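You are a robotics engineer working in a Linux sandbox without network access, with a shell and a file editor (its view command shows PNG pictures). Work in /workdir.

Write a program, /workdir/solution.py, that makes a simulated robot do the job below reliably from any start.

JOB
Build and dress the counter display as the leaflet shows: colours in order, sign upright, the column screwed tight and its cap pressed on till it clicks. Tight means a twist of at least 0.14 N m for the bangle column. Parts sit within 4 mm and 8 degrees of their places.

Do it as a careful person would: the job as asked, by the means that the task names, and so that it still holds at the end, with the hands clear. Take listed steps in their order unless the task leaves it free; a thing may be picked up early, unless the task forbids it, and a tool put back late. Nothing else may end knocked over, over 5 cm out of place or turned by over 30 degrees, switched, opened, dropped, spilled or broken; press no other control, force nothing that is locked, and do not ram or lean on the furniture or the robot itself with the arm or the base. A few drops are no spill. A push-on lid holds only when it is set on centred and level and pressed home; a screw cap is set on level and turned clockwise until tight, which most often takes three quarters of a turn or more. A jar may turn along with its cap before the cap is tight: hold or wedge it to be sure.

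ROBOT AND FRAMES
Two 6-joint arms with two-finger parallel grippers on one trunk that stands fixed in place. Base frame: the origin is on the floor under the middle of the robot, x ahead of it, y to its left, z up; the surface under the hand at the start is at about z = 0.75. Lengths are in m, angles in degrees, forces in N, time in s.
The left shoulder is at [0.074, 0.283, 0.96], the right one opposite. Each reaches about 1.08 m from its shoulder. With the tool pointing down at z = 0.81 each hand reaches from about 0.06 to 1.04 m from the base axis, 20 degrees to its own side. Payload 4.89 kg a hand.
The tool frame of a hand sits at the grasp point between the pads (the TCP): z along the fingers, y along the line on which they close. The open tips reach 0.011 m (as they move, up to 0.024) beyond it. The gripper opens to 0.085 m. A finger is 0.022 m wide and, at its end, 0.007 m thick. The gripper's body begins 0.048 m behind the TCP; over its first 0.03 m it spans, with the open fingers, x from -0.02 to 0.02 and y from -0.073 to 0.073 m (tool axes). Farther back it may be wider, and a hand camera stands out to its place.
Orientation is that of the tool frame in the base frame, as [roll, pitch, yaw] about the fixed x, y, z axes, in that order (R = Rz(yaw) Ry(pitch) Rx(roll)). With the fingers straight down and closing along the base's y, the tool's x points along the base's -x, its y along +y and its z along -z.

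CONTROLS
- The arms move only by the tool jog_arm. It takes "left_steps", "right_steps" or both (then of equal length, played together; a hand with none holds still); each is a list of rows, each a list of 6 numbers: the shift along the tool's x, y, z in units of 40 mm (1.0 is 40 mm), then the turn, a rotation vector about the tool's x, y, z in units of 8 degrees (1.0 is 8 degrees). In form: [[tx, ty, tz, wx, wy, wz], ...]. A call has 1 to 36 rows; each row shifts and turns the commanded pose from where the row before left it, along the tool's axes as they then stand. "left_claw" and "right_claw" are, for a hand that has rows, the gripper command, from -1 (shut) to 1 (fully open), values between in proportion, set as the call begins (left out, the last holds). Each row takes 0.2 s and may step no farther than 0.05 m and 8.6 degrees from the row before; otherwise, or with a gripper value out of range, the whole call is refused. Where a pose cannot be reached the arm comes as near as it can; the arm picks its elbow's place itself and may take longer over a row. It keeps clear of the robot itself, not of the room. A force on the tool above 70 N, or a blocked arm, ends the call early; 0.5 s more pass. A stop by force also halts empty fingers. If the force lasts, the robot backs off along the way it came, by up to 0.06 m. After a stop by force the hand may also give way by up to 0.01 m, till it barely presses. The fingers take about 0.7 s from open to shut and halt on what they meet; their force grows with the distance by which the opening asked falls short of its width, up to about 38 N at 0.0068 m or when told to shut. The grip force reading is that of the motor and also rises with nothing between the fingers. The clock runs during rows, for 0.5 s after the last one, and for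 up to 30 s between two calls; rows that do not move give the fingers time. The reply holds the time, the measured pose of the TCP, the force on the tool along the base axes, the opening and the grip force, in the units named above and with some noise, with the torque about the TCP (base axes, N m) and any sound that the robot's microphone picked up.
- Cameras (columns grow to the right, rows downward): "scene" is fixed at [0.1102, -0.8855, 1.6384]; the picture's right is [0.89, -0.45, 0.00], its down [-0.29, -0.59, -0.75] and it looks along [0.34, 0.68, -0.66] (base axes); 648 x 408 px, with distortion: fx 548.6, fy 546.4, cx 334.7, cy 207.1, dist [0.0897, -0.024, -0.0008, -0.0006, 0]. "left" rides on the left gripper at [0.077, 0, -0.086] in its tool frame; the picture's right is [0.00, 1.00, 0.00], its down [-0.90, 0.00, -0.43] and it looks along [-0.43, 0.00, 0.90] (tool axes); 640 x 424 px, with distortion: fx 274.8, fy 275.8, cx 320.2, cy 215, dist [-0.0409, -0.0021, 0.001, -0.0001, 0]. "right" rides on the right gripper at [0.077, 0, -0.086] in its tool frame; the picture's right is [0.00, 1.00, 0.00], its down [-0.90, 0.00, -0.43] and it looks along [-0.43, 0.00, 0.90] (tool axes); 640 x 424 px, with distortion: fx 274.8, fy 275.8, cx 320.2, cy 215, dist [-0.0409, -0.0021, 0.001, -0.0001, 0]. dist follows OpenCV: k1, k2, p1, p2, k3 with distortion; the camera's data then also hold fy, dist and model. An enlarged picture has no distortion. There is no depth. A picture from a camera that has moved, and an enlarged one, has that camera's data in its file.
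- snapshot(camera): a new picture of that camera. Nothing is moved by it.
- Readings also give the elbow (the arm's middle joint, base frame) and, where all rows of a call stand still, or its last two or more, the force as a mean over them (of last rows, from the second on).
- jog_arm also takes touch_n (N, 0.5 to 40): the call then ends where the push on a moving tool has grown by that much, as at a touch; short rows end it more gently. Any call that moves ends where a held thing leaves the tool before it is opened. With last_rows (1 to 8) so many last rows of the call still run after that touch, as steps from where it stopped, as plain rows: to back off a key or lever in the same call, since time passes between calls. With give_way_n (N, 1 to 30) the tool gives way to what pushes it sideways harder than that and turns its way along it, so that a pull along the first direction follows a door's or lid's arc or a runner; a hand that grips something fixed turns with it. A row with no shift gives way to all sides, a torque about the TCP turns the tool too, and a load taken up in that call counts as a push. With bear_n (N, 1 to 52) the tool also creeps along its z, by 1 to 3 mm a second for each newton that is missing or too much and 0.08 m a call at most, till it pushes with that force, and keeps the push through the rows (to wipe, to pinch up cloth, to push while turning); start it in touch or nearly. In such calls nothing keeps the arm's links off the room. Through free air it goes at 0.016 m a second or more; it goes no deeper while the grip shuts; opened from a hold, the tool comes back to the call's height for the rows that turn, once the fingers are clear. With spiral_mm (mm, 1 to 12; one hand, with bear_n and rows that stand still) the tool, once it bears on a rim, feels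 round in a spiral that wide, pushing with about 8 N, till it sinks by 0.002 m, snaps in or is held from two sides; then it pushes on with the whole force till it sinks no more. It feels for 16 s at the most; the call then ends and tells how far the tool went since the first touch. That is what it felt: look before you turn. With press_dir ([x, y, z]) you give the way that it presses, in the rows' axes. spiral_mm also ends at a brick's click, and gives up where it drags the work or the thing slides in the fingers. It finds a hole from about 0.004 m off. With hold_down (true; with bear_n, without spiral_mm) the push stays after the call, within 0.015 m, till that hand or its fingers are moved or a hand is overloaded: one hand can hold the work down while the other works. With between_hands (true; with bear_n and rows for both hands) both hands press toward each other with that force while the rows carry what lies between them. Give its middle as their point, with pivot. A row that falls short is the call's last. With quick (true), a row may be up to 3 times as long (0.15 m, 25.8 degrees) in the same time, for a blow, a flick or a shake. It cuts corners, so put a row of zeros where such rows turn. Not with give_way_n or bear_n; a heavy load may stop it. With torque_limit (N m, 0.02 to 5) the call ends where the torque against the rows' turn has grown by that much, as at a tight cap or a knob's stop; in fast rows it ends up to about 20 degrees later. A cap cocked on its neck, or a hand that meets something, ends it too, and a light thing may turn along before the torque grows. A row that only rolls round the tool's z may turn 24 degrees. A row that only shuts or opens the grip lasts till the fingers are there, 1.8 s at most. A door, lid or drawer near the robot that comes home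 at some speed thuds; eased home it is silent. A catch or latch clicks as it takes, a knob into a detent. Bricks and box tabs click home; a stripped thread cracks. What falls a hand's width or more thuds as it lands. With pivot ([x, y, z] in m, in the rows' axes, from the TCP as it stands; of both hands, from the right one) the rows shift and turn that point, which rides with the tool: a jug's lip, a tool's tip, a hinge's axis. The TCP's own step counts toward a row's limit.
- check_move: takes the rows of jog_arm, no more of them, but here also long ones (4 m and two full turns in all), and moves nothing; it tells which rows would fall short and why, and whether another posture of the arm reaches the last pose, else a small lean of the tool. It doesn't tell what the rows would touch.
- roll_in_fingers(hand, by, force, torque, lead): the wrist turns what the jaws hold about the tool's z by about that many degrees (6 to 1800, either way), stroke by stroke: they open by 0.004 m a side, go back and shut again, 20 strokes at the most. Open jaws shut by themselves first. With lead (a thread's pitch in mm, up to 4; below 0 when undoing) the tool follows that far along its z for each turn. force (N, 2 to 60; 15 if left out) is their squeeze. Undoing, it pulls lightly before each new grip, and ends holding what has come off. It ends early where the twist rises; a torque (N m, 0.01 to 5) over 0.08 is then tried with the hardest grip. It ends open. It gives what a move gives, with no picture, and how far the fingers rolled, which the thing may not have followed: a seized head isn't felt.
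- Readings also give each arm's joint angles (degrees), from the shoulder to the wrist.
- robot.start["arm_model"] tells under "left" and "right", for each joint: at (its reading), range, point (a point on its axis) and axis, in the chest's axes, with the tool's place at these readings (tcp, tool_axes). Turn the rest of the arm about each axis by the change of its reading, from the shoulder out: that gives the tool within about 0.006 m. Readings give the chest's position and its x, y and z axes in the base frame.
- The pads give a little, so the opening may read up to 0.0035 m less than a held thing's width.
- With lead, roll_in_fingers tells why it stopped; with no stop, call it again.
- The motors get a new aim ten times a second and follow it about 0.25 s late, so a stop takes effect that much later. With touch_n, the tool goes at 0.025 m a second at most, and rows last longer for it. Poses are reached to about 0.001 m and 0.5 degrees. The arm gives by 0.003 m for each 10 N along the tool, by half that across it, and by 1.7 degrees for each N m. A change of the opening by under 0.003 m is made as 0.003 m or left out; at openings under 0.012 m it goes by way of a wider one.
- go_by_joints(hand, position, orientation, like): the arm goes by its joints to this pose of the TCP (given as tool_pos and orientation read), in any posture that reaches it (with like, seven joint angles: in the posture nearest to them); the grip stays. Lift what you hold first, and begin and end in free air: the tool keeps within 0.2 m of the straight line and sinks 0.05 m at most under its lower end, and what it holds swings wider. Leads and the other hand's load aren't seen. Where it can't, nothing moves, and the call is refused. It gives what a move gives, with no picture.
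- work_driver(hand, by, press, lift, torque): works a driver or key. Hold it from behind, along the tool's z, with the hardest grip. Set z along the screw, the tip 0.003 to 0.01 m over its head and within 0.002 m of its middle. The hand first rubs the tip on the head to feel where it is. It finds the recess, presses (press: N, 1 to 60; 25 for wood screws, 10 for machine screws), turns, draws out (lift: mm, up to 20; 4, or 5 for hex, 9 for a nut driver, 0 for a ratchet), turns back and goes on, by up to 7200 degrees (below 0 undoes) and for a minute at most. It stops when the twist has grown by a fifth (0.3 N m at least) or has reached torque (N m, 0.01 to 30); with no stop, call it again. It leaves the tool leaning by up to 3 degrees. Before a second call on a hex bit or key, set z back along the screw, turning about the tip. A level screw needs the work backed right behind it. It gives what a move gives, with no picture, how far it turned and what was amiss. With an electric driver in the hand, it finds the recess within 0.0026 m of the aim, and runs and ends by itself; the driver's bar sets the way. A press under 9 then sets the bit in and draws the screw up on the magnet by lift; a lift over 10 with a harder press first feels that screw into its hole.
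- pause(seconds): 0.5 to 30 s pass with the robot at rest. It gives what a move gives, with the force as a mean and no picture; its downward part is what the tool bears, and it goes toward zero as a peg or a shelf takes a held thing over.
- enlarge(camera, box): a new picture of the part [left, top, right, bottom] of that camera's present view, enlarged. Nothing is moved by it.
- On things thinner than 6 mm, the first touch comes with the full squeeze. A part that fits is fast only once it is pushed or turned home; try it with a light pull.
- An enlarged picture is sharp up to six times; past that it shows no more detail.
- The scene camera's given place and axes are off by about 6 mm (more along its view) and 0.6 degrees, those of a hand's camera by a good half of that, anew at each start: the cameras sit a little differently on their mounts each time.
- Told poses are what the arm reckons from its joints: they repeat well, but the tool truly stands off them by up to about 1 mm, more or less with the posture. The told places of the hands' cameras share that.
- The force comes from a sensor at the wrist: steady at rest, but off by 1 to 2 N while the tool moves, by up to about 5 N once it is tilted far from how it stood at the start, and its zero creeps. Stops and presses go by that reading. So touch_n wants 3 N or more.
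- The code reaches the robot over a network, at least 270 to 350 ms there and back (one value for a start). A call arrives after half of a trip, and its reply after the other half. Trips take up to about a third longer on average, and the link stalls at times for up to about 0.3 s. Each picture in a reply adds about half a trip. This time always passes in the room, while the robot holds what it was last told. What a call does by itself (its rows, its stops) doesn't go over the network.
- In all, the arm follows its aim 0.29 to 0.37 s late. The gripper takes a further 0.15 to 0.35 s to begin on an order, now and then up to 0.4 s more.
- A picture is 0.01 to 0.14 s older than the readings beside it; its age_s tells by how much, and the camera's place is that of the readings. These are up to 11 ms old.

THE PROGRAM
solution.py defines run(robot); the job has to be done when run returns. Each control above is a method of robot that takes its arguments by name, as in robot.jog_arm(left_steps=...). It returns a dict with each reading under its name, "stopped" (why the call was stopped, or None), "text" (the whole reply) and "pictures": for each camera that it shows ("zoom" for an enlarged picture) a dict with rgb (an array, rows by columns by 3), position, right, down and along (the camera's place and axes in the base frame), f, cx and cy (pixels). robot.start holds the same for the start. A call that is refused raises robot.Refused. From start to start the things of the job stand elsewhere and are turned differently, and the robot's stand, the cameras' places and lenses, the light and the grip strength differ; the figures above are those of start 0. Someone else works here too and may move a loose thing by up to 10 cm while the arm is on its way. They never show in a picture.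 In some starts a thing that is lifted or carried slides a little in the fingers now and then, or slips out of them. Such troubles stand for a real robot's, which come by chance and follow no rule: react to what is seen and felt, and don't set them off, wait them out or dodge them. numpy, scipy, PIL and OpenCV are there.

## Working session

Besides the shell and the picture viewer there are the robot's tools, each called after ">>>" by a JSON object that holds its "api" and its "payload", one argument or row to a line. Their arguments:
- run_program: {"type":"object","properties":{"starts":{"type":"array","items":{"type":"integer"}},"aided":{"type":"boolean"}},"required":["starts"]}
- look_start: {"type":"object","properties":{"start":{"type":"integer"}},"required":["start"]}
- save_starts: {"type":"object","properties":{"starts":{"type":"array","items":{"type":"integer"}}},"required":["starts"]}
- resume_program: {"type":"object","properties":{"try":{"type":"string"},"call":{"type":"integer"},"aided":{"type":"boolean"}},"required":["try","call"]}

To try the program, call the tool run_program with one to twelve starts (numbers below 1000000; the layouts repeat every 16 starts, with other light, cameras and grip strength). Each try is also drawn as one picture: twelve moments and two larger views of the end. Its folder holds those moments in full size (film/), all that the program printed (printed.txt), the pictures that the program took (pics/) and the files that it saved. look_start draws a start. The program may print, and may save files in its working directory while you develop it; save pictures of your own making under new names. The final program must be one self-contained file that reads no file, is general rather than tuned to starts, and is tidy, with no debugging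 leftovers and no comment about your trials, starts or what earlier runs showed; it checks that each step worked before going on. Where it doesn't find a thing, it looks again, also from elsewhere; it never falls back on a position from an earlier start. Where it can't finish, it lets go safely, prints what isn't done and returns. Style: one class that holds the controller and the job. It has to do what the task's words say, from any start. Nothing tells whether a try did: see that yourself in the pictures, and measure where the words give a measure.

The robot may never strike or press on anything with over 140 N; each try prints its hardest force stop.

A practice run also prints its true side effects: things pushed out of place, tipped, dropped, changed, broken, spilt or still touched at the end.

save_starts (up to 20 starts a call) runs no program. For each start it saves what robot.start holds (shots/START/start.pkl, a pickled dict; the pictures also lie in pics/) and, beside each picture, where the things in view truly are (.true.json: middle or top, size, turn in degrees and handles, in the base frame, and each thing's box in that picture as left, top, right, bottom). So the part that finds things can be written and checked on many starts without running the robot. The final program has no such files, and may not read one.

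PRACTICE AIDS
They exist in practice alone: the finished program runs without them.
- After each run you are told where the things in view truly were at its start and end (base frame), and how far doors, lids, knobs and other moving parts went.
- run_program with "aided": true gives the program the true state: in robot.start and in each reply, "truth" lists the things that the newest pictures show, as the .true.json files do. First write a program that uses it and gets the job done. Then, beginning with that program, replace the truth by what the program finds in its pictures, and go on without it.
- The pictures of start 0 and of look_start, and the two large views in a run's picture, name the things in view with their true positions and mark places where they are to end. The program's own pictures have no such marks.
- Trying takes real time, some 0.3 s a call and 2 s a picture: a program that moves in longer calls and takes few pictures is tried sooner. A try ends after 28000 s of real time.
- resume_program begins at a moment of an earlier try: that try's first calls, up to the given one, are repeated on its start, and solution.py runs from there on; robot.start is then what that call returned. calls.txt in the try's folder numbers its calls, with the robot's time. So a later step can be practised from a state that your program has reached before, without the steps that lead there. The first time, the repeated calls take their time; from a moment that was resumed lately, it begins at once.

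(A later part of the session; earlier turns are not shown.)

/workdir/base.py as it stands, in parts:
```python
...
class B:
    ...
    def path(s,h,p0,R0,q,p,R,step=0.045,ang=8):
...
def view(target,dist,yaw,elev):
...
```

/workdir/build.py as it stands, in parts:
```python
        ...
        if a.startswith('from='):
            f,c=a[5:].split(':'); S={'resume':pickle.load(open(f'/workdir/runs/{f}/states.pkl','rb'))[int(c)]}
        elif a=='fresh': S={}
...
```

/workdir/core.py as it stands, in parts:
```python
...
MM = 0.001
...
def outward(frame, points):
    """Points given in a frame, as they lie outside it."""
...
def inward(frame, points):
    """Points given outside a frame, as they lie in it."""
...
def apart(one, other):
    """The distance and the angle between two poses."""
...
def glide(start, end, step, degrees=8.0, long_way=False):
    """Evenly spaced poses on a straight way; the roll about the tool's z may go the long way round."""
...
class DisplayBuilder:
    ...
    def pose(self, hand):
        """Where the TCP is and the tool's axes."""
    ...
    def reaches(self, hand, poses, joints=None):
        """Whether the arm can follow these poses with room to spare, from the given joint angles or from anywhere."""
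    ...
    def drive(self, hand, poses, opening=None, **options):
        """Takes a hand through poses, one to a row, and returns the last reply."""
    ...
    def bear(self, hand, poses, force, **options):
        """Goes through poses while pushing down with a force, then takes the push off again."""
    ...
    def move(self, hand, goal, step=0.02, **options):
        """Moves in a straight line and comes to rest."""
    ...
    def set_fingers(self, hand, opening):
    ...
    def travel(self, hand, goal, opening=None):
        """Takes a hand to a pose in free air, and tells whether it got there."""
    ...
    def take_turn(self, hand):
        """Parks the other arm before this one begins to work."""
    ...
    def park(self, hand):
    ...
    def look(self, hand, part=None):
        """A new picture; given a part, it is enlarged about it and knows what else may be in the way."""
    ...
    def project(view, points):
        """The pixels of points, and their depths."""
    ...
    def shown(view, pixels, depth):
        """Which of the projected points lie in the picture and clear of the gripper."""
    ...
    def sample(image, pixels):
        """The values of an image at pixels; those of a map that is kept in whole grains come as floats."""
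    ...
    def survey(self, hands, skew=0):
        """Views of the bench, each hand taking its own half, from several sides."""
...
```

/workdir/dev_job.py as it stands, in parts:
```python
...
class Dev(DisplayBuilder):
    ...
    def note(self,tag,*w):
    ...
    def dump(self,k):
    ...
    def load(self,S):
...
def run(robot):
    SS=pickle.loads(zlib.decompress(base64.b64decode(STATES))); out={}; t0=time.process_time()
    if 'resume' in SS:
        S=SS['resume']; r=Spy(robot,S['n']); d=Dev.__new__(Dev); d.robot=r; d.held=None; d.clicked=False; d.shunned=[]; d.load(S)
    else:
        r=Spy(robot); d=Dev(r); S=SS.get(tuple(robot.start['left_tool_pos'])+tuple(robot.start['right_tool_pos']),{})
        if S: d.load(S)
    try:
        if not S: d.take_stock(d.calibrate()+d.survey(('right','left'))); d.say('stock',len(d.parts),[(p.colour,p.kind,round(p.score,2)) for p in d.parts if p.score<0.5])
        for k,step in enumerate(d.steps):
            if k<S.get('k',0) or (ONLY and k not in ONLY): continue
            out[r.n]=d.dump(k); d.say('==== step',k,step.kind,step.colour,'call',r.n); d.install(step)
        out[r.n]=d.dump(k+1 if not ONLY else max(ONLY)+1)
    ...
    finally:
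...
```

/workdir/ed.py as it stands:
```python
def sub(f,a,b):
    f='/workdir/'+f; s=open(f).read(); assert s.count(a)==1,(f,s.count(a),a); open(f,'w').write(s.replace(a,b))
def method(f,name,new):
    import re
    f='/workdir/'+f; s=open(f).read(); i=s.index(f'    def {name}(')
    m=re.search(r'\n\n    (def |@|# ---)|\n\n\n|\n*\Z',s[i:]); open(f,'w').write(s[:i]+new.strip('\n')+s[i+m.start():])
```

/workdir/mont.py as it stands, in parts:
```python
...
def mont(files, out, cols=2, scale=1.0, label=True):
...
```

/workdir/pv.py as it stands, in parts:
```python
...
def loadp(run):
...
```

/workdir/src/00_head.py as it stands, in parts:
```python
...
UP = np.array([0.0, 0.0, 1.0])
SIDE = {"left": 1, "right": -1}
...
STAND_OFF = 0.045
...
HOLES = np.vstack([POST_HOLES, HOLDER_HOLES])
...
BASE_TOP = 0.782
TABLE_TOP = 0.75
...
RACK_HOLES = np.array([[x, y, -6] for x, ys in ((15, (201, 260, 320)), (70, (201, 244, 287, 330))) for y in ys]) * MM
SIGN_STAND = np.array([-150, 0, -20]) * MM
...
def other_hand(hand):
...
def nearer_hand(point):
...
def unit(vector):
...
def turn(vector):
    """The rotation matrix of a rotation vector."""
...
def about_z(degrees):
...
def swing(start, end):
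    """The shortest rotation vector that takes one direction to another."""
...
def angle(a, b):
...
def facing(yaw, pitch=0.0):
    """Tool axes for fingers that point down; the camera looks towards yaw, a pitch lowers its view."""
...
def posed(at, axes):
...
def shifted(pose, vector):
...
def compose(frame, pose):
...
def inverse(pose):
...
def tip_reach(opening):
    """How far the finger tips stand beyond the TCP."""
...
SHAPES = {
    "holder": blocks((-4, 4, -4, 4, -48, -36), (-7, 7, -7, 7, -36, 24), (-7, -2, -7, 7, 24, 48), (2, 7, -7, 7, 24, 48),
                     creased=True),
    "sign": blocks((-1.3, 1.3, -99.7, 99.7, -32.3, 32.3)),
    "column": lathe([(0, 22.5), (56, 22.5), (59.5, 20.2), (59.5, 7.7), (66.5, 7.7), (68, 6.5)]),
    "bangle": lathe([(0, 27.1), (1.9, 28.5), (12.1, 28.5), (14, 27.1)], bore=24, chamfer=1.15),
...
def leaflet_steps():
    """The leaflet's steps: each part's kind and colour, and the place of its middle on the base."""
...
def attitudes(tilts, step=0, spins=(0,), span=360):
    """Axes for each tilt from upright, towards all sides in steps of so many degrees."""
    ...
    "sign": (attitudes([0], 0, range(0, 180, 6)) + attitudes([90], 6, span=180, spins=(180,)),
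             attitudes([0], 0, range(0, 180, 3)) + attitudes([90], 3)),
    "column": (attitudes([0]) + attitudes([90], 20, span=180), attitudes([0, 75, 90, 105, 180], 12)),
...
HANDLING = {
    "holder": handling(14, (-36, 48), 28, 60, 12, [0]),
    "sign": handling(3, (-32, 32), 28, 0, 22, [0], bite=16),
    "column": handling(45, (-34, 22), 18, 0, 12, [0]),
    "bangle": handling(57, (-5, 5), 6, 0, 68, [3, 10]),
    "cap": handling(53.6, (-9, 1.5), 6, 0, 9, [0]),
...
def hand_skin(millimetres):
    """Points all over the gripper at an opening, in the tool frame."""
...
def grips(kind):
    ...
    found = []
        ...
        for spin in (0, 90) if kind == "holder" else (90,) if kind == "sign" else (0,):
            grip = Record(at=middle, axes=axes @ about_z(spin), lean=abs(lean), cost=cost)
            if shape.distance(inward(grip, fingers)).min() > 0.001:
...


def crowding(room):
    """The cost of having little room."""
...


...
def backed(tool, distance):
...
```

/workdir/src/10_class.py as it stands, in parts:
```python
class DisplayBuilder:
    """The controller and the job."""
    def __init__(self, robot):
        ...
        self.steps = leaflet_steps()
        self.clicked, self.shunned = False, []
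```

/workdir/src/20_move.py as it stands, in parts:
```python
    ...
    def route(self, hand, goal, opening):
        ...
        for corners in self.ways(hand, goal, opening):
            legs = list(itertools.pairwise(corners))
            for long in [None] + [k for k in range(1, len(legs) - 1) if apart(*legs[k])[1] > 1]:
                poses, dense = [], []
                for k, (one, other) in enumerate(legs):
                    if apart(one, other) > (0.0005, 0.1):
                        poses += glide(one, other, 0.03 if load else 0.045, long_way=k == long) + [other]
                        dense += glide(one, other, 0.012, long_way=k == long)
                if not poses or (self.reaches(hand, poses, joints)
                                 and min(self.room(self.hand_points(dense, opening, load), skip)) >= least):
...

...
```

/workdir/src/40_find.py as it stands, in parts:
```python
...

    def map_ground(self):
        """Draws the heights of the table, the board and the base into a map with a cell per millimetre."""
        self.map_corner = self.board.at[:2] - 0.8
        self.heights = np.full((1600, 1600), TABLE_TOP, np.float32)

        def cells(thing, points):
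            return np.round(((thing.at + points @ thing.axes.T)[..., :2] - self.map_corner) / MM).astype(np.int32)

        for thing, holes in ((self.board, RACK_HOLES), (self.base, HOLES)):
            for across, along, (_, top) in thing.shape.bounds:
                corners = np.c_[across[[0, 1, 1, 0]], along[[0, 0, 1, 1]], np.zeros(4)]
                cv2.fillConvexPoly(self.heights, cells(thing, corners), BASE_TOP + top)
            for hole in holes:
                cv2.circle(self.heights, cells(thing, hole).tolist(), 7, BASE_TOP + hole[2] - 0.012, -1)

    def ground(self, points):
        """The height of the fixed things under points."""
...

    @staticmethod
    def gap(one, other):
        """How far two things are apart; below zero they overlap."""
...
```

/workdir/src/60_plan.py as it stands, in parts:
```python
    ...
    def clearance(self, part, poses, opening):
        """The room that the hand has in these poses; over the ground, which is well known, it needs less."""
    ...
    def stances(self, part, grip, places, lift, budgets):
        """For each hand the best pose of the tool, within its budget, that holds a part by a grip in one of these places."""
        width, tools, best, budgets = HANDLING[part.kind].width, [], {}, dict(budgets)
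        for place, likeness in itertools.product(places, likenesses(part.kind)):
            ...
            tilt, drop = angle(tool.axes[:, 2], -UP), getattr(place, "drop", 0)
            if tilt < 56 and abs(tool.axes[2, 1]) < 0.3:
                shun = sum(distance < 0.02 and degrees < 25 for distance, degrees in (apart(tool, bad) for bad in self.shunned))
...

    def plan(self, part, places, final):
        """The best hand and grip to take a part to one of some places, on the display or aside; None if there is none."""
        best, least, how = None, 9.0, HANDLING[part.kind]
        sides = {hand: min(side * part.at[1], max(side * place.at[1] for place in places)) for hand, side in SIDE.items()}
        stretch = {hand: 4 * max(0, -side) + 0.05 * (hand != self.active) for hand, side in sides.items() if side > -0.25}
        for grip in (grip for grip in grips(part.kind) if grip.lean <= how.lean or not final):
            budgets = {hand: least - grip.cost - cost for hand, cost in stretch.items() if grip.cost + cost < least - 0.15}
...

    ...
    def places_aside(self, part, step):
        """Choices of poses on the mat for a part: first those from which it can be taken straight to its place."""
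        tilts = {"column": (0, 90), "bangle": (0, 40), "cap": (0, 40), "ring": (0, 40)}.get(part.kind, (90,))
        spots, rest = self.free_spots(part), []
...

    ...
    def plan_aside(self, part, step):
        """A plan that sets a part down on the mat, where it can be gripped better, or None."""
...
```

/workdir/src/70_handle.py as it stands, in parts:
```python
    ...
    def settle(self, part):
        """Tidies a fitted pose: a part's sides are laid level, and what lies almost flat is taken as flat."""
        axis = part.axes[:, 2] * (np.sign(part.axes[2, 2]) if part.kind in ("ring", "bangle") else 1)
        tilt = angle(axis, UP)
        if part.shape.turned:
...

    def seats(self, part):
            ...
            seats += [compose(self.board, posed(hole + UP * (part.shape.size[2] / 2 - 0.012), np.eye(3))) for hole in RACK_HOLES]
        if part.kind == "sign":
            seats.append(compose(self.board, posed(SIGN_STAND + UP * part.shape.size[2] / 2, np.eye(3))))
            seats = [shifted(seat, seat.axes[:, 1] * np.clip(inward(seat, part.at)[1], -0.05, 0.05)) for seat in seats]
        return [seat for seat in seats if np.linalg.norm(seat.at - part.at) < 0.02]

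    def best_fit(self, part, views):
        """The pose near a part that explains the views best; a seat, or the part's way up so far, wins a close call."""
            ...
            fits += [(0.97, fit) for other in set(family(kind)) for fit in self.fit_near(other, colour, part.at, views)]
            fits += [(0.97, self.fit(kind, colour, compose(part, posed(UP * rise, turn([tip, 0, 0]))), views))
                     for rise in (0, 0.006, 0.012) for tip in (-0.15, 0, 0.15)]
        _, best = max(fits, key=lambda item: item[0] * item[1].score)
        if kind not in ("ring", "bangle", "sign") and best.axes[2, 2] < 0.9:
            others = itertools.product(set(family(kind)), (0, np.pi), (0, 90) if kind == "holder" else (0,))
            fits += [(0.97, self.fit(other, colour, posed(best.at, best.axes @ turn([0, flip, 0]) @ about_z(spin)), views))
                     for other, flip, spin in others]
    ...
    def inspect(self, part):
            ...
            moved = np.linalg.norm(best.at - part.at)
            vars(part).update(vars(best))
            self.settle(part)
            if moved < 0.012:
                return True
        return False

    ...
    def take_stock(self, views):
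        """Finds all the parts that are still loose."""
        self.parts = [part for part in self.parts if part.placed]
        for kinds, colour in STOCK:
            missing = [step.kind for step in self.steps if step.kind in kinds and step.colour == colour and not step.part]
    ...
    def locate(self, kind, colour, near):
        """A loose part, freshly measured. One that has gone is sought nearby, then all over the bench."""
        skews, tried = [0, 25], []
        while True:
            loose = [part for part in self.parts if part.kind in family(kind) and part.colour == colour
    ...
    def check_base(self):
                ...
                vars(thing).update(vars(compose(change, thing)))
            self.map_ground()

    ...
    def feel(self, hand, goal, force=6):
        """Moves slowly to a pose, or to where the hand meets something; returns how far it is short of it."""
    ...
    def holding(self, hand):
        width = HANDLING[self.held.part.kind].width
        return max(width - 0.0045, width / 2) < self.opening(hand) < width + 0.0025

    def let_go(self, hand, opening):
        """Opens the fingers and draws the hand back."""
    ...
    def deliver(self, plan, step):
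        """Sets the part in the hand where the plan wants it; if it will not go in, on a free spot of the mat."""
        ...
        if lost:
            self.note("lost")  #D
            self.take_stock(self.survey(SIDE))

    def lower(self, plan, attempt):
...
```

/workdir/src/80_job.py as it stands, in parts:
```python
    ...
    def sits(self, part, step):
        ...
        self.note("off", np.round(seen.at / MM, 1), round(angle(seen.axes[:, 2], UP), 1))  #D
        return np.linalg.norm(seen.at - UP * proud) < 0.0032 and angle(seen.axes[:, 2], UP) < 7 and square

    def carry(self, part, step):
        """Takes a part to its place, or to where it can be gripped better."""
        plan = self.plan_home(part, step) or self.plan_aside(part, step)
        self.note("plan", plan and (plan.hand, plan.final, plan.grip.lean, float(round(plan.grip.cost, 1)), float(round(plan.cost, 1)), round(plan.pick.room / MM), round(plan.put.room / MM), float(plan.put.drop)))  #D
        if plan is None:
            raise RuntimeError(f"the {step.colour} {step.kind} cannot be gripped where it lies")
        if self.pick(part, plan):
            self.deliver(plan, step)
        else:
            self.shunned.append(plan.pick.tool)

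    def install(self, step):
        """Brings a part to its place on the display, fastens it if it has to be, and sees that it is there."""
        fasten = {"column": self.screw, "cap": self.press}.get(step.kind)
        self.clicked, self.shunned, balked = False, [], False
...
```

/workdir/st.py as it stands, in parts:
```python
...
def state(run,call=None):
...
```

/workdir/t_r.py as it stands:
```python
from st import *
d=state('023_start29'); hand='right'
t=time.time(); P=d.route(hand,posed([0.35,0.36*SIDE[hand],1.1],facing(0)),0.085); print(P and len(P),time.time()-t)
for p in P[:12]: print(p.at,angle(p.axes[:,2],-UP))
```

```bash
cd /workdir && export OMP_NUM_THREADS=1 OPENBLAS_NUM_THREADS=1 && cat > /tmp/e2.py <<'E'
import sys; sys.path.insert(0,'/workdir')
from ed import *
sub('src/20_move.py','''            legs = [(one, other) for one, other in itertools.pairwise(corners) if apart(one, other) > (0.0005, 0.1)]
            for long in [None] + [k for k, leg in enumerate(legs) if np.linalg.norm((leg[1].at - leg[0].at)[:2]) > MM]:
                poses, dense = [], []
                for k, (one, other) in enumerate(legs):
                    poses += glide(one, other, 0.03 if load else 0.045, long_way=k == long) + [other]
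                    dense += glide(one, other, 0.012, long_way=k == long)
''','''            legs = list(itertools.pairwise(corners))
            for long in [None] + [k for k in range(1, len(legs) - 1) if apart(*legs[k])[1] > 1]:
                poses, dense = [], []
                for k, (one, other) in enumerate(legs):
                    if apart(one, other) > (0.0005, 0.1):
                        poses += glide(one, other, 0.03 if load else 0.045, long_way=k == long) + [other]
                        dense += glide(one, other, 0.012, long_way=k == long)
''')
E
python3 /tmp/e2.py && python3 build.py && python3 t_r.py | head -1
cat > t_print.py <<'E'
from pv import *
I=[]
for run in ['023_start24','023_start25','023_start27','023_start28','023_start30','022_start26','021_start19']:
    S,P=pickle.load(open(f'/workdir/runs/{run}/pics.pkl','rb'))
    P=[p for p in P if p[2].kind=='sign' and p[1]=='inspect']
    pickle.dump((S,P[:3]+P[-3:]),open('/workdir/runs/tmp/pics.pkl','wb'))
    d,P=loadp('tmp')
    for p in P:
        y,z=np.meshgrid(np.arange(-105,105,0.7)*MM,np.arange(36,-36,-0.7)*MM)
        side=np.sign(inward(p.fit,p.view.at)[0])
        pts=outward(p.fit,np.dstack([y*0+side*0.0013,y*side,z]))
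        I.append(d.sample(p.view.rgb,d.project(p.view,pts)[0])[...,::-1].copy())
mont(I,'v/a.png',6,0.8)
E
mkdir -p runs/tmp; python3 t_print.py
```

```text
23 0.08670544624328613
```

View /workdir/v/a.png

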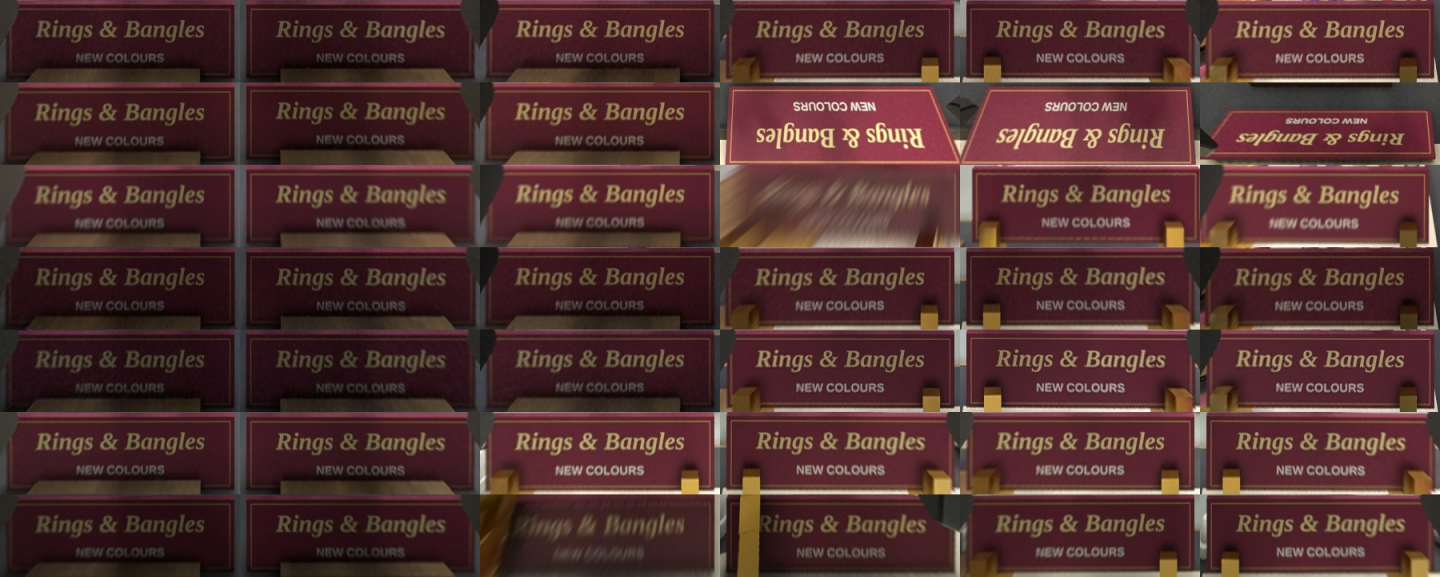

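```bash
cd /workdir && export OMP_NUM_THREADS=1 OPENBLAS_NUM_THREADS=1 && cp -r src /tmp/src_ctx6a && cat > /tmp/e3.py <<'E'
import sys; sys.path.insert(0,'/workdir')
from ed import *
H='src/00_head.py'
sub(H,'''             attitudes([0], 0, range(0, 180, 3)) + attitudes([90], 3)),''','''             attitudes([0], 0, range(0, 180, 3)) + attitudes([90], 3, span=180) + attitudes([22, 45, 62, 77], 4)),''')
sub(H,"grip = Record(at=middle, axes=axes @ about_z(spin), lean=abs(lean), cost=cost)","grip = Record(at=middle, axes=axes @ about_z(spin), width=how.width, lean=abs(lean), cost=cost)")
sub(H,'''def crowding(room):''','''def edge_grips():
    """The ways to hold the sign by its long edges, with the finger tips half way down them and its middle left free."""
    width, axes = SHAPES["sign"].size[2], np.roll(np.eye(3), 1, 1)
    return [Record(at=np.array([along * MM, 0, tip_reach(width) + 0.0003]), axes=about_z(spin) @ axes, width=width,
                   cost=abs(along) / 50) for along in (50, -50, 70, -70) for spin in (0, 180)]


def crowding(room):''')
sub('src/10_class.py','''        self.clicked, self.shunned = False, []
''','''        self.shunned = []
        self.clicked = self.disturbed = False
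''')
F='src/40_find.py'
method(F,'map_ground','''
    def map_ground(self):
        """Draws the heights of the table, the board and the base into a map with a cell per millimetre."""
        self.map_corner = self.board.at[:2] - 0.8
        self.heights = np.full((1600, 1600), TABLE_TOP, np.float32)
        for thing, holes in ((self.board, RACK_HOLES), (self.base, HOLES)):
            for across, along, (_, top) in thing.shape.bounds:
                corners = np.c_[across[[0, 1, 1, 0]], along[[0, 0, 1, 1]], np.zeros(4)]
                cv2.fillConvexPoly(self.heights, self.cells(thing, corners), BASE_TOP + top)
            for hole in holes:
                cv2.circle(self.heights, self.cells(thing, hole).tolist(), 7, BASE_TOP + hole[2] - 0.012, -1)

    def cells(self, thing, points):
        """The cells of the map under points of a thing."""
        return np.round((outward(thing, points)[..., :2] - self.map_corner) / MM).astype(np.int32)
''')
sub(F,'''    @staticmethod
    def gap(one, other):''','''    def reads_upright(self, sign, views):
        """Whether a sign's pose has its print the right way up: the longer line of words is the upper one."""
        along, up = np.meshgrid(np.arange(44, 68, 0.7) * MM, np.arange(2, 18) * MM)
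        ink = 0.0
        for view, end in itertools.product(views, (1, -1)):
            halves = [self.project(view, outward(sign, np.dstack([0 * up, end * along, half * up]))) for half in (1, -1)]
            if all(self.shown(view, *half).all() for half in halves):
                upper, lower = (np.median(self.sample(view.tones, pixels)[..., 0].std(1)) for pixels, _ in halves)
                ink += (upper - lower) * abs(unit(inward(sign, view.at))[0])
        self.note("ink", round(float(ink), 3))  #D
        return ink >= 0

    @staticmethod
    def gap(one, other):''')
P='src/60_plan.py'
sub(P,"width, tools, best, budgets = HANDLING[part.kind].width, [], {}, dict(budgets)","width, tools, best, budgets = grip.width, [], {}, dict(budgets)")
sub(P,"if tilt < 56 and abs(tool.axes[2, 1]) < 0.3:",'if tilt < 56 and (abs(tool.axes[2, 1]) < 0.3 or part.kind == "sign"):')
sub(P,'''    def plan(self, part, places, final):''','''    def plan(self, part, places, final, hands=SIDE):''')
sub(P,"for hand, side in SIDE.items()}\n","for hand, side in SIDE.items()\n                 if hand in hands}\n")
method(P,'plan_home','''
    def plan_home(self, part, step, hands=SIDE):
        """A plan that takes a part straight to its place, or None."""
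        goal = compose(self.base, step.place)
        places = [Record(**vars(shifted(goal, UP * drop)), drop=drop) for drop in HANDLING[part.kind].drops]
        return self.plan(part, places, True, hands)
''')
sub(P,'''        tilts = {"column"''','''        if part.kind == "sign":
            yield [compose(self.board, posed(SIGN_STAND + UP * part.shape.size[2] / 2, np.eye(3)))]
            return
        tilts = {"column"''')
s=open('/workdir/'+P).read()
s+='''
    def plan_edges(self, sign):
        """A plan that takes a sign that lies flat by its long edges, the finger tips just over the ground; or None."""
        plans = [Record(hand=hand, grip=grip, pick=pick) for grip in edge_grips()
                 for hand, pick in self.stances(sign, grip, [sign], 0.03, dict.fromkeys(SIDE, 9.0)).items()]
        plan = min(plans, key=lambda plan: plan.grip.cost + plan.pick.cost - SIDE[plan.hand] * sign.at[1], default=None)
        if plan:
            plan.grip.at[2] -= 0.0013
            plan.pick.tool = backed(plan.pick.tool, -0.0013)
        return plan

    def way_out(self, part):
        """The shift that drags a part, with no climb, to where it lies level and has most room; None if there is none."""
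        heights, skin = self.heights.copy(), outward(part, part.shape.skin)
        for other in self.parts + [self.leaflet]:
            if other is not part:
                top = outward(other, other.shape.skin)[:, 2].max()
                cv2.fillConvexPoly(heights, cv2.convexHull(self.cells(other, other.shape.skin)), top)
        covered = cv2.fillConvexPoly(np.zeros(heights.shape, np.uint8), cv2.convexHull(self.cells(part, part.shape.skin)), 1)
        footprint, middle = np.argwhere(covered)[::3, ::-1], self.cells(part, np.zeros(3))
        room = functools.cache(lambda level: cv2.distanceTransform(np.uint8(heights < level + 0.002), cv2.DIST_L2, 3))
        options = []
        for way in (about_z(yaw)[0] for yaw in range(0, 360, 15)):
            ahead, passed = skin @ way, 0.0
            lead = skin[ahead > ahead.max() - 0.003, 2].min()
            for distance in range(5, 140, 5):
                shift = np.round(way[:2] * distance).astype(int)
                across, down = (footprint + shift).T
                under = heights[down, across]
                level, passed = under.max(), under[covered[down, across] == 0].max(initial=passed)
                if passed > lead + 0.002 or inward(self.board, part.at + way * distance * MM)[0] < -0.18 > 0 > way[0]:
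                    break
                support = cv2.convexHull(np.int32(footprint[under > level - 0.002]))
                margin = cv2.pointPolygonTest(support, middle.tolist(), True)
                if distance >= 15 and margin > 6 and level < lead + 0.002:
                    options.append((min(room(level)[down, across].min(), 30) + min(margin, 20) / 2 - distance / 8, way * distance * MM))
        return max(options, key=lambda option: option[0], default=(0, None))[1]
'''
s=s.replace("inward(self.board, part.at + way * distance * MM)[0] < -0.18 > 0 > way[0]","way[0] < 0 and inward(self.board, part.at + way * distance * MM)[0] < -0.18")
open('/workdir/'+P,'w').write(s)
A='src/70_handle.py'
sub(A,'''            fits += [(0.97, self.fit(kind, colour, compose(part, posed(UP * rise, turn([tip, 0, 0]))), views))
                     for rise in (0, 0.006, 0.012) for tip in (-0.15, 0, 0.15)]
''','''            fits += [(0.97, self.fit(kind, colour, compose(part, posed(UP * rise, turn([tip, 0, 0]))), views))
                     for rise in (0, 0.006, 0.012) for tip in (-0.15, 0, 0.15)]
            if kind == "sign":
                fits += [(0.97, self.fit(kind, colour, compose(fit, posed(np.zeros(3), about_z(tip))), views, reach=0.008))
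                         for _, fit in sorted(fits, key=lambda item: -item[1].score)[:2] for tip in (-7, 0, 7)]
''')
sub(A,'''            vars(part).update(vars(best))
            self.settle(part)
''','''            vars(part).update(vars(best))
            if part.kind == "sign" and not self.reads_upright(part, views):
                part.axes = part.axes @ turn([np.pi, 0, 0])
            self.settle(part)
''')
sub(A,'''        axis = part.axes[:, 2] * (np.sign(part.axes[2, 2]) if part.kind in ("ring", "bangle") else 1)
''','''        axis = part.axes[:, 0 if part.kind == "sign" and abs(part.axes[2, 0]) > 0.7 else 2]
        axis = axis * (np.sign(axis[2]) if part.kind in ("ring", "bangle", "sign") else 1)
''')
sub(A,'''        width = HANDLING[self.held.part.kind].width
        return max''','''        width = self.held.width
        return max''')
method(A,'pick','''
    def grasp(self, part, plan):
        """Shuts the fingers on a part, and tells whether they hold it."""
        hand, tool, opening = plan.hand, plan.pick.tool, plan.pick.opening
        if not self.travel(hand, backed(tool, STAND_OFF), opening):
            self.note("no way")  #D
            return False
        view = self.look(hand, part)
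        fit = self.fit(part.kind, part.colour, part, [view], trust=(0.001, 0.001, 2e-5, 1e-3, 1e-3, 1e-3))
        self.note("last", part, fit, [view])  #D
        if fit.score < 0.25:
            return False
        tool = shifted(tool, fit.at - part.at)
        part.at = fit.at
        reply = self.drive(hand, glide(self.aim[hand], backed(tool, 0.012), 0.005), touch_n=6)
        if reply["stopped"] or self.feel(hand, tool) > 0.003:
            self.note("blocked")  #D
            self.move(hand, backed(tool, STAND_OFF), 0.008)
            self.disturbed = True
            return False
        self.set_fingers(hand, max(0, plan.grip.width - 0.01))
        grip = compose(inverse(self.pose(hand)), compose(tool, plan.grip))
        grip.at[1] = 0
        self.held = Record(**vars(grip), width=plan.grip.width, part=part, gripped=grip, tried=[])
        if not self.holding(hand):
            self.note("missed")  #D
            self.let_go(hand, opening)
        return self.held is not None

    def pick(self, part, plan):
        """Grips a part and lifts it, and tells whether it got so far; a pose that fails is shunned from then on."""
        hand = plan.hand
        if self.grasp(part, plan):
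            gripped = self.aim[hand]
            if self.feel(hand, shifted(gripped, UP * 0.03), 10) < 0.005 or not self.holding(hand):
                return True
            self.note("stuck")  #D
            self.feel(hand, gripped)
            self.let_go(hand, plan.pick.opening)
        self.shunned.append(plan.pick.tool)
        return False

    def hand_over(self, edges, step):
        """Turns the sign, held by its edges, for the other hand to take by its faces; returns that hand's plan, or None."""
        giver, taker, held, sign = edges.hand, other_hand(edges.hand), self.held, self.held.part
        offered = compose(self.board, posed([-0.05, 0, 0.14], about_z(90 * SIDE[taker]) @ turn([0, np.pi / 4, 0])))
        if self.holding(giver) and self.travel(giver, compose(offered, inverse(held))) and self.holding(giver):
            vars(sign).update(vars(compose(self.pose(giver), held)))
            self.held, self.active = None, taker
            plan = self.plan_home(sign, step, [taker])
            self.note("handover", giver, plan and round(plan.cost, 1))  #D
            if plan and self.grasp(sign, plan):
                held = self.held
                self.let_go(giver, edges.pick.opening)
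                self.park(giver)
                self.held = held
                return plan
            self.take_turn(giver)
            self.held = held
        self.note("put back")  #D
        if self.holding(giver) and self.travel(giver, shifted(edges.pick.tool, UP * 0.02)):
            self.feel(giver, edges.pick.tool)
        self.let_go(giver, edges.pick.opening)
        self.disturbed = True
        return None

    def drag(self, part):
        """Presses lightly on a part that cannot be gripped where it lies, and draws it into the open."""
        shift, hand = self.way_out(part), nearer_hand(part.at)
        if shift is None:
            raise RuntimeError(f"the {part.colour} {part.kind} cannot be gripped where it lies")
        spot = part.at + unit(shift) * 0.026 * (part.kind == "bangle")
        plumb = spot + UP * np.arange(-0.03, 0.06, 0.001)[:, None]
        at = plumb[part.shape.distance(inward(part, plumb)) < 0.008][-1] + UP * (tip_reach(0) - 0.008)
        tools = [posed(at, facing(yaw)) for yaw in sorted(range(-120, 121, 30), key=abs)]
        tool = max(tools, key=lambda tool: self.clearance(part, [tool, shifted(tool, shift / 2), shifted(tool, shift)], 0))
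        self.note("drag", np.round(shift / MM), np.round(inward(self.base, at) / MM))  #D
        if self.travel(hand, shifted(tool, UP * 0.035), 0):
            self.feel(hand, shifted(tool, -UP * 0.012), 4)
            self.bear(hand, glide(self.aim[hand], shifted(self.aim[hand], shift), 0.002) + [shifted(self.aim[hand], shift)] * 3, 4)
            self.move(hand, shifted(self.aim[hand], UP * 0.035), 0.008)
            part.at = part.at + shift
''')
sub(A,'''            self.note("lost")  #D
            self.take_stock(self.survey(SIDE))
''','''            self.note("lost")  #D
            self.disturbed = True
''')
sub(A,'''        self.parts = [part for part in self.parts if part.placed]
''','''        self.parts, self.disturbed = [part for part in self.parts if part.placed], False
''')
sub(A,'''        skews, tried = [0, 25], []
''','''        if self.disturbed:
            self.take_stock(self.survey(SIDE))
        skews, tried = [0, 25], []
''')
J='src/80_job.py'
method(J,'carry','''
    def carry(self, part, step):
        """Takes a part to its place, or to where it can be gripped better."""
        plan = self.plan_home(part, step) or self.plan_aside(part, step)
        self.note("plan", plan and (plan.hand, plan.final, plan.grip.lean, float(round(plan.grip.cost, 1)), float(round(plan.cost, 1)), round(plan.pick.room / MM), round(plan.put.room / MM), float(plan.put.drop)))  #D
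        if plan:
            if self.pick(part, plan):
                self.deliver(plan, step)
        elif part.kind == "sign" and (edges := self.plan_edges(part)):
            if self.pick(part, edges) and (plan := self.hand_over(edges, step)):
                self.deliver(plan, step)
        else:
            self.drag(part)
''')
sub(J,'''        return np.linalg.norm(seen.at - UP * proud) < 0.0032 and''','''        slack = 0.0025 if part.kind == "sign" else 0.0032
        return np.linalg.norm(seen.at - UP * proud) < slack and''')
sub('dev_job.py',"d.clicked=False; d.shunned=[]; d.load(S)","d.clicked=d.disturbed=False; d.shunned=[]; d.load(S)")
sub('st.py',"d.clicked=False;","d.clicked=d.disturbed=False;")
E
python3 /tmp/e3.py && python3 build.py && cat > t_s.py <<'E'
from pv import *
from st import state,show
DisplayBuilder.note=lambda s,*a:print('   ',*a) if a[0]=='ink' else None
d,P=loadp('023_start25')
V=[p for p in P if p.fit.kind=='sign' and p.tag=='inspect']
print([(p.n,p.truth and (p.truth['centre'],p.truth['tilt'],p.truth['yaw'])) for p in V])
last=V[-1].n; W=[p for p in V if p.n==last]
d.steps=leaflet_steps(); d.parts=W[0].others
part=W[0].fit
t=time.time(); b=d.best_fit(part,[p.view for p in W]); print(time.time()-t,b.at,angle(b.axes[:,2],UP),b.score,b.axes)
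print(d.reads_upright(b,[p.view for p in W]))
W0=[p for p in V if p.n==V[0].n]; print(d.reads_upright(W0[0].fit,[p.view for p in W0]))
e=state('023_start25'); s=[p for p in e.parts if p.kind=='sign'][0]; s.at,s.axes=b.at,b.axes
if not d.reads_upright(b,[p.view for p in W]): s.axes=s.axes@turn([np.pi,0,0])
e.settle(s); print(inward(e.base,s.at),s.axes)
step=e.steps[2]
for f in (lambda:e.plan_home(s,step),lambda:e.plan_aside(s,step),lambda:e.plan_edges(s),lambda:e.way_out(s)):
    t=time.time(); r=f(); print(r,time.time()-t)
s.at=s.at+r; s.at[2]=e.base.at[2]+0.0013; s.axes=turn(swing(s.axes[:,0]*np.sign(s.axes[2,0]),UP))@s.axes
p=e.plan_edges(s); print(p)
from scipy.spatial import cKDTree
for giver in SIDE:
  taker=other_hand(giver)
  for g in edge_grips():
    off=compose(e.board, posed([-0.05, 0, 0.14], about_z(90 * SIDE[taker]) @ turn([0, np.pi / 4, 0]))); vars(s).update(vars(off))
    T=compose(off,inverse(g)); e.active=taker; q=e.plan_home(s,step,[taker])
    A=np.vstack([outward(T,hand_skin(65)),outward(T,hand_skin(83))]); B=np.vstack([outward(backed(q.pick.tool,k),hand_skin(w)) for k in (0,.02,.045) for w in (3,21)])
    print(giver,g.at,T.axes[:,0],e.reaches(giver,[T]),e.room(A,s),q.cost,q.grip.at,q.pick.tool.axes[:,0],cKDTree(A).query(B)[0].min())
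E
python3 t_s.py
```

```text
[(120, ([0.445, -0.05, 0.794], 0, -90.0)), (120, ([0.445, -0.05, 0.794], 0, -90.0)), (120, ([0.445, -0.05, 0.794], 0, -90.0)), (188, ([0.507, -0.041, 0.778], 64, -90.0)), (188, ([0.507, -0.041, 0.778], 64, -90.0)), (188, ([0.507, -0.041, 0.778], 64, -90.0)), (188, ([0.507, -0.041, 0.778], 64, -90.0)), (188, ([0.507, -0.041, 0.778], 64, -90.0)), (188, ([0.507, -0.041, 0.778], 64, -90.0)), (200, ([0.507, -0.041, 0.778], 64, -90.0)), (200, ([0.507, -0.041, 0.778], 64, -90.0)), (200, ([0.507, -0.041, 0.778], 64, -90.0))]
7.007655382156372 [ 0.5078 -0.0418  0.7771] 64.77607217549962 0.8688656700439362 [[ 0.4261  0.0046  0.9046]
 [-0.0032  1.     -0.0036]
 [-0.9046 -0.0014  0.4262]]
    ink 1.116
True
    ink 0.689
True
    ink 1.116
[-0.0877  0.0086 -0.0044] [[ 0.4261  0.0046  0.9046]
 [-0.0032  1.     -0.0036]
 [-0.9046 -0.0014  0.4262]]
None 0.2304530143737793
None 0.025447607040405273
None 0.01795482635498047
[0.0338 0.0091 0.    ] 0.13255524635314941
namespace(hand='right', grip=namespace(at=array([0.05 , 0.   , 0.017]), axes=array([[ 0., -1., -0.],
       [ 0.,  0., -1.],
       [ 1.,  0.,  0.]]), width=np.float64(0.06459999999999999), cost=1.0), pick=namespace(tool=namespace(at=array([0.5418, 0.0173, 0.7998]), axes=array([[-0.0043, -1.    ,  0.    ],
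       [-1.    ,  0.0043, -0.    ],
       [-0.    , -0.    , -1.    ]])), opening=np.float64(0.08259999999999999), drop=0, cost=np.float64(0.738564364041378), room=np.float64(0.004819441033106166)))
left [0.05   0.     0.0183] [ 1.    -0.003  0.   ] True (np.float64(0.14165132139045356), 0.03) 1.6748594130918608 [0.     0.     0.0041] [-1.     0.003  0.   ] 0.01703560606859369
left [0.05   0.     0.0183] [-1.     0.003 -0.   ] True (np.float64(0.14165132139045356), np.float64(0.03)) 1.6748594130918608 [0.     0.     0.0041] [-1.     0.003  0.   ] 0.01703560606859381
left [-0.05    0.      0.0183] [ 1.    -0.003  0.   ] True (np.float64(0.14165132139045356), np.float64(0.03)) 1.6748594130918608 [0.     0.     0.0041] [-1.     0.003  0.   ] 0.01703560606859381
left [-0.05    0.      0.0183] [-1.     0.003 -0.   ] True (np.float64(0.14165132139045356), 0.03) 1.6748594130918608 [0.     0.     0.0041] [-1.     0.003  0.   ] 0.01703560606859369
left [0.07   0.     0.0183] [ 1.    -0.003  0.   ] True (np.float64(0.14165132139045356), 0.03) 1.6748594130918608 [0.     0.     0.0041] [-1.     0.003  0.   ] 0.03317290003450498
left [0.07   0.     0.0183] [-1.     0.003 -0.   ] True (np.float64(0.14165132139045356), np.float64(0.03)) 1.6748594130918608 [0.     0.     0.0041] [-1.     0.003  0.   ] 0.032516354836040116
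left [-0.07    0.      0.0183] [ 1.    -0.003  0.   ] True (np.float64(0.14165132139045356), np.float64(0.03)) 1.6748594130918608 [0.     0.     0.0041] [-1.     0.003  0.   ] 0.032516354836040116
left [-0.07    0.      0.0183] [-1.     0.003 -0.   ] True (np.float64(0.14165132139045356), 0.03) 1.6748594130918608 [0.     0.     0.0041] [-1.     0.003  0.   ] 0.03317290003450498
right [0.05   0.     0.0183] [-1.     0.003  0.   ] True (np.float64(0.14165132139045356), np.float64(0.03)) 1.876788652653354 [0.     0.     0.0041] [-1.     0.003  0.   ] 0.01703560606859369
right [0.05   0.     0.0183] [ 1.    -0.003 -0.   ] False (np.float64(0.14165132139045356), 0.03) 1.876788652653354 [0.     0.     0.0041] [-1.     0.003  0.   ] 0.017035606068593924
right [-0.05    0.      0.0183] [-1.     0.003  0.   ] True (np.float64(0.14165132139045356), 0.03) 1.876788652653354 [0.     0.     0.0041] [-1.     0.003  0.   ] 0.017035606068593924
right [-0.05    0.      0.0183] [ 1.    -0.003 -0.   ] False (np.float64(0.14165132139045356), np.float64(0.03)) 1.876788652653354 [0.     0.     0.0041] [-1.     0.003  0.   ] 0.01703560606859369
right [0.07   0.     0.0183] [-1.     0.003  0.   ] True (np.float64(0.14165132139045356), np.float64(0.027067932410406115)) 1.876788652653354 [0.     0.     0.0041] [-1.     0.003  0.   ] 0.03251635483604012
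right [0.07   0.     0.0183] [ 1.    -0.003 -0.   ] True (np.float64(0.14165132139045356), 0.03) 1.876788652653354 [0.     0.     0.0041] [-1.     0.003  0.   ] 0.03317290003450498
right [-0.07    0.      0.0183] [-1.     0.003  0.   ] True (np.float64(0.14165132139045356), 0.03) 1.876788652653354 [0.     0.     0.0041] [-1.     0.003  0.   ] 0.03317290003450499
right [-0.07    0.      0.0183] [ 1.    -0.003 -0.   ] False (np.float64(0.14165132139045356), np.float64(0.027067932410406115)) 1.876788652653354 [0.     0.     0.0041] [-1.     0.003  0.   ] 0.03251635483604012
```

```bash
cd /workdir && export OMP_NUM_THREADS=1 OPENBLAS_NUM_THREADS=1 && cat > /tmp/e4.py <<'E'
import sys; sys.path.insert(0,'/workdir')
from ed import *
P='src/60_plan.py'
method(P,'plan_edges','''
    def plan_edges(self, sign):
        """A plan that takes a flat sign by its long edges, the finger tips just over the ground, and offers it; or None."""
        plans = []
        for grip in edge_grips():
            for hand, pick in self.stances(sign, grip, [sign], 0.03, dict.fromkeys(SIDE, 9.0)).items():
                offer = compose(self.board, posed([-0.05, 0, 0.14], about_z(-90 * SIDE[hand]) @ turn([0, np.pi / 4, 0])))
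                offer = compose(offer, inverse(grip))
                if self.reaches(hand, [offer, backed(offer, STAND_OFF)]):
                    pick.tool = backed(pick.tool, -0.0013)
                    plans.append(Record(hand=hand, grip=Record(**vars(shifted(grip, -UP * 0.0013)), width=grip.width), pick=pick,
                                        offer=offer, cost=grip.cost + pick.cost - SIDE[hand] * sign.at[1]))
        return min(plans, key=lambda plan: plan.cost, default=None)
''')
A='src/70_handle.py'
sub(A,'''        offered = compose(self.board, posed([-0.05, 0, 0.14], about_z(90 * SIDE[taker]) @ turn([0, np.pi / 4, 0])))
''','')
sub(A,"self.travel(giver, compose(offered, inverse(held)))","self.travel(giver, edges.offer)")
sub('build.py',"""f,c=a[5:].split(':'); S={'resume':pickle.load(open(f'/workdir/runs/{f}/states.pkl','rb'))[int(c)]}""",
"""f,c=a[5:].split(':'); S={'resume':dict(pickle.load(open(f'/workdir/runs/{f}/pics.pkl','rb'))[0],k=int(c[3:])) if c.startswith('end') else pickle.load(open(f'/workdir/runs/{f}/states.pkl','rb'))[int(c)]}; print('resume at call',S['resume']['n'])""")
E
python3 /tmp/e4.py && python3 build.py dev_job from=023_start25:end2 'ONLY=[2]' && tail -3 runs/023_start25/calls.txt | cut -c1-150
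```

```text
resume at call 200
198 525.7 s enlarge
199 529.9 s jog_arm
200 530.2 s enlarge
```

>>> {"api": "resume_program", "payload": {
  "try": "023_start25",
  "call": 200,
  "aided": true
}}

```text
start 25: the program ran to its end; ended at 752 s after 73 calls; force stops 0; side effects: none; picture: runs/024_start25/film.png
truly, at the start (base frame, m): short ring post middle [0.704, 0.098, 0.788], turned -95.0 degrees; resin ring middle [0.387, -0.008, 0.762], turned 86.0 degrees; medium ring post middle [0.72, -0.015, 0.783], turned -18.0 degrees; resin ring middle [0.567, 0.179, 0.767], turned 57.0 degrees; tall ring post middle [0.457, 0.212, 0.802], turned 150.0 degrees; resin ring middle [0.389, 0.238, 0.763], turned 56.0 degrees; medium ring post middle [0.665, 0.194, 0.797], turned -90.0 degrees; resin ring middle [0.536, 0.246, 0.767], turned 178.0 degrees; short ring post middle [0.712, 0.172, 0.788], turned -114.0 degrees; resin ring middle [0.721, 0.307, 0.763], turned -103.0 degrees; sign holder middle [0.61, 0.27, 0.812], turned -90.0 degrees; sign holder middle [0.61, 0.21, 0.812], turned -90.0 degrees; display sign middle [0.445, -0.05, 0.794], turned -90.0 degrees; small resin bangle middle [0.632, -0.385, 0.769], turned 141.0 degrees; small resin bangle middle [0.388, -0.157, 0.767], turned -170.0 degrees; small resin bangle middle [0.468, -0.319, 0.769], turned 81.0 degrees
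truly, at the end (base frame, m): short ring post middle [0.705, 0.098, 0.788], turned -95.0 degrees; resin ring middle [0.387, -0.008, 0.762], turned 86.0 degrees; medium ring post middle [0.72, -0.015, 0.783], turned -19.0 degrees; resin ring middle [0.567, 0.179, 0.767], turned 57.0 degrees; tall ring post middle [0.458, 0.212, 0.802], turned 150.0 degrees; resin ring middle [0.389, 0.238, 0.763], turned 56.0 degrees; medium ring post middle [0.665, 0.194, 0.797], turned -90.0 degrees; resin ring middle [0.536, 0.246, 0.767], turned 178.0 degrees; short ring post middle [0.713, 0.172, 0.788], turned -114.0 degrees; resin ring middle [0.722, 0.307, 0.763], turned -104.0 degrees; sign holder middle [0.64, -0.091, 0.818], turned -90.0 degrees; sign holder middle [0.641, 0.065, 0.818], turned -90.0 degrees; display sign middle [0.641, -0.012, 0.876], turned 90.0 degrees; small resin bangle middle [0.632, -0.385, 0.769], turned 141.0 degrees; small resin bangle middle [0.388, -0.157, 0.766], turned -170.0 degrees; small resin bangle middle [0.468, -0.319, 0.769], turned 81.0 degrees
200 ==== step 2 sign wine call 200
206 fits [0.41, 0.51, 0.82, 0.4, 0.2, 0.4, 0.2, 0.16, 0.27, 0.13, 0.13, 0.16, 0.12, 0.82, 0.82, 0.61, 0.82, 0.51, 0.59]
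206 inspect sign wine s0.85 tilt64.8 moved[ 3.34 -0.1  -5.1 ] err[ 0.75 -0.82 -0.9 ] t64
206 ink 1.13
206 off [-132.8  -28.5  -98.9] 64.8
206 plan None
206 drag [34.  9.  0.] [-88.   9.  22.]
217 fits [0.02, 0.06, 0.06, 0.05, 0.02, 0.02, 0.02, 0.01, 0.02, 0.02, 0.02, 0.01, 0.02, 0.04, 0.05, 0.05, 0.05, 0.07, 0.05]
217 inspect sign wine s0.07 tilt45.4 moved[ 5.26 -6.52 30.6 ] None
229 fits [0.79]
229 inspect sign wine s0.79 tilt85.8 moved[ 0.04  0.12 -0.32] err[ 0.08 -0.73  0.15] t85
229 ink 1.198
229 off [-151.5  -26.4  -95.9] 85.8
229 plan None
231 last sign wine s0.80 tilt85.8 moved[-0.06  0.35  0.  ] err[ 0.02 -0.37  0.15] t85
236 handover right 1.9
239 last sign wine s0.67 tilt45.1 moved[-0.16 -0.72  0.  ] err[ 0.17 -0.58  0.02] t44
247 holes [0 1 2 3 4] [[0.66, 0.41], [0.61, 0.46], [0.6, 0.37], [0.52, 0.35], [0.47, 0.32]]
248 held sign wine s0.63 tilt0.3  err[ 0.96 -2.69  5.94] t1 [ 0. -0.  0.] 0.0 [1.12]
250 seat [ 0.4 -0.5  6.1]
252 seat [1.  0.4 6.2]
254 seat [-0.5  0.9  6. ]
256 seat [-0.5 -0.7  6.2]
258 seat [0.4 0.1 6. ]
260 seat [-0.6  1.   6. ]
262 seat [ 0.3 -1.2  5.9]
263 push [ 0.7 -1.3  5.9]
267 base [0.71 0.78 0.78] [ 0.77 -0.28  0.  ] 0.03
273 fits [0.23, 0.28, 0.62, 1.0, 0.27, 0.54]
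273 inspect sign wine s0.83 tilt0.0 moved[-0.43  2.24 -5.95] err[ 0.44 -0.45 -0.01] t0
273 ink 0.608
273 off [ 0.8  1.3 -0. ] 0.0
calls 273 cpu 32 time 751.8
```

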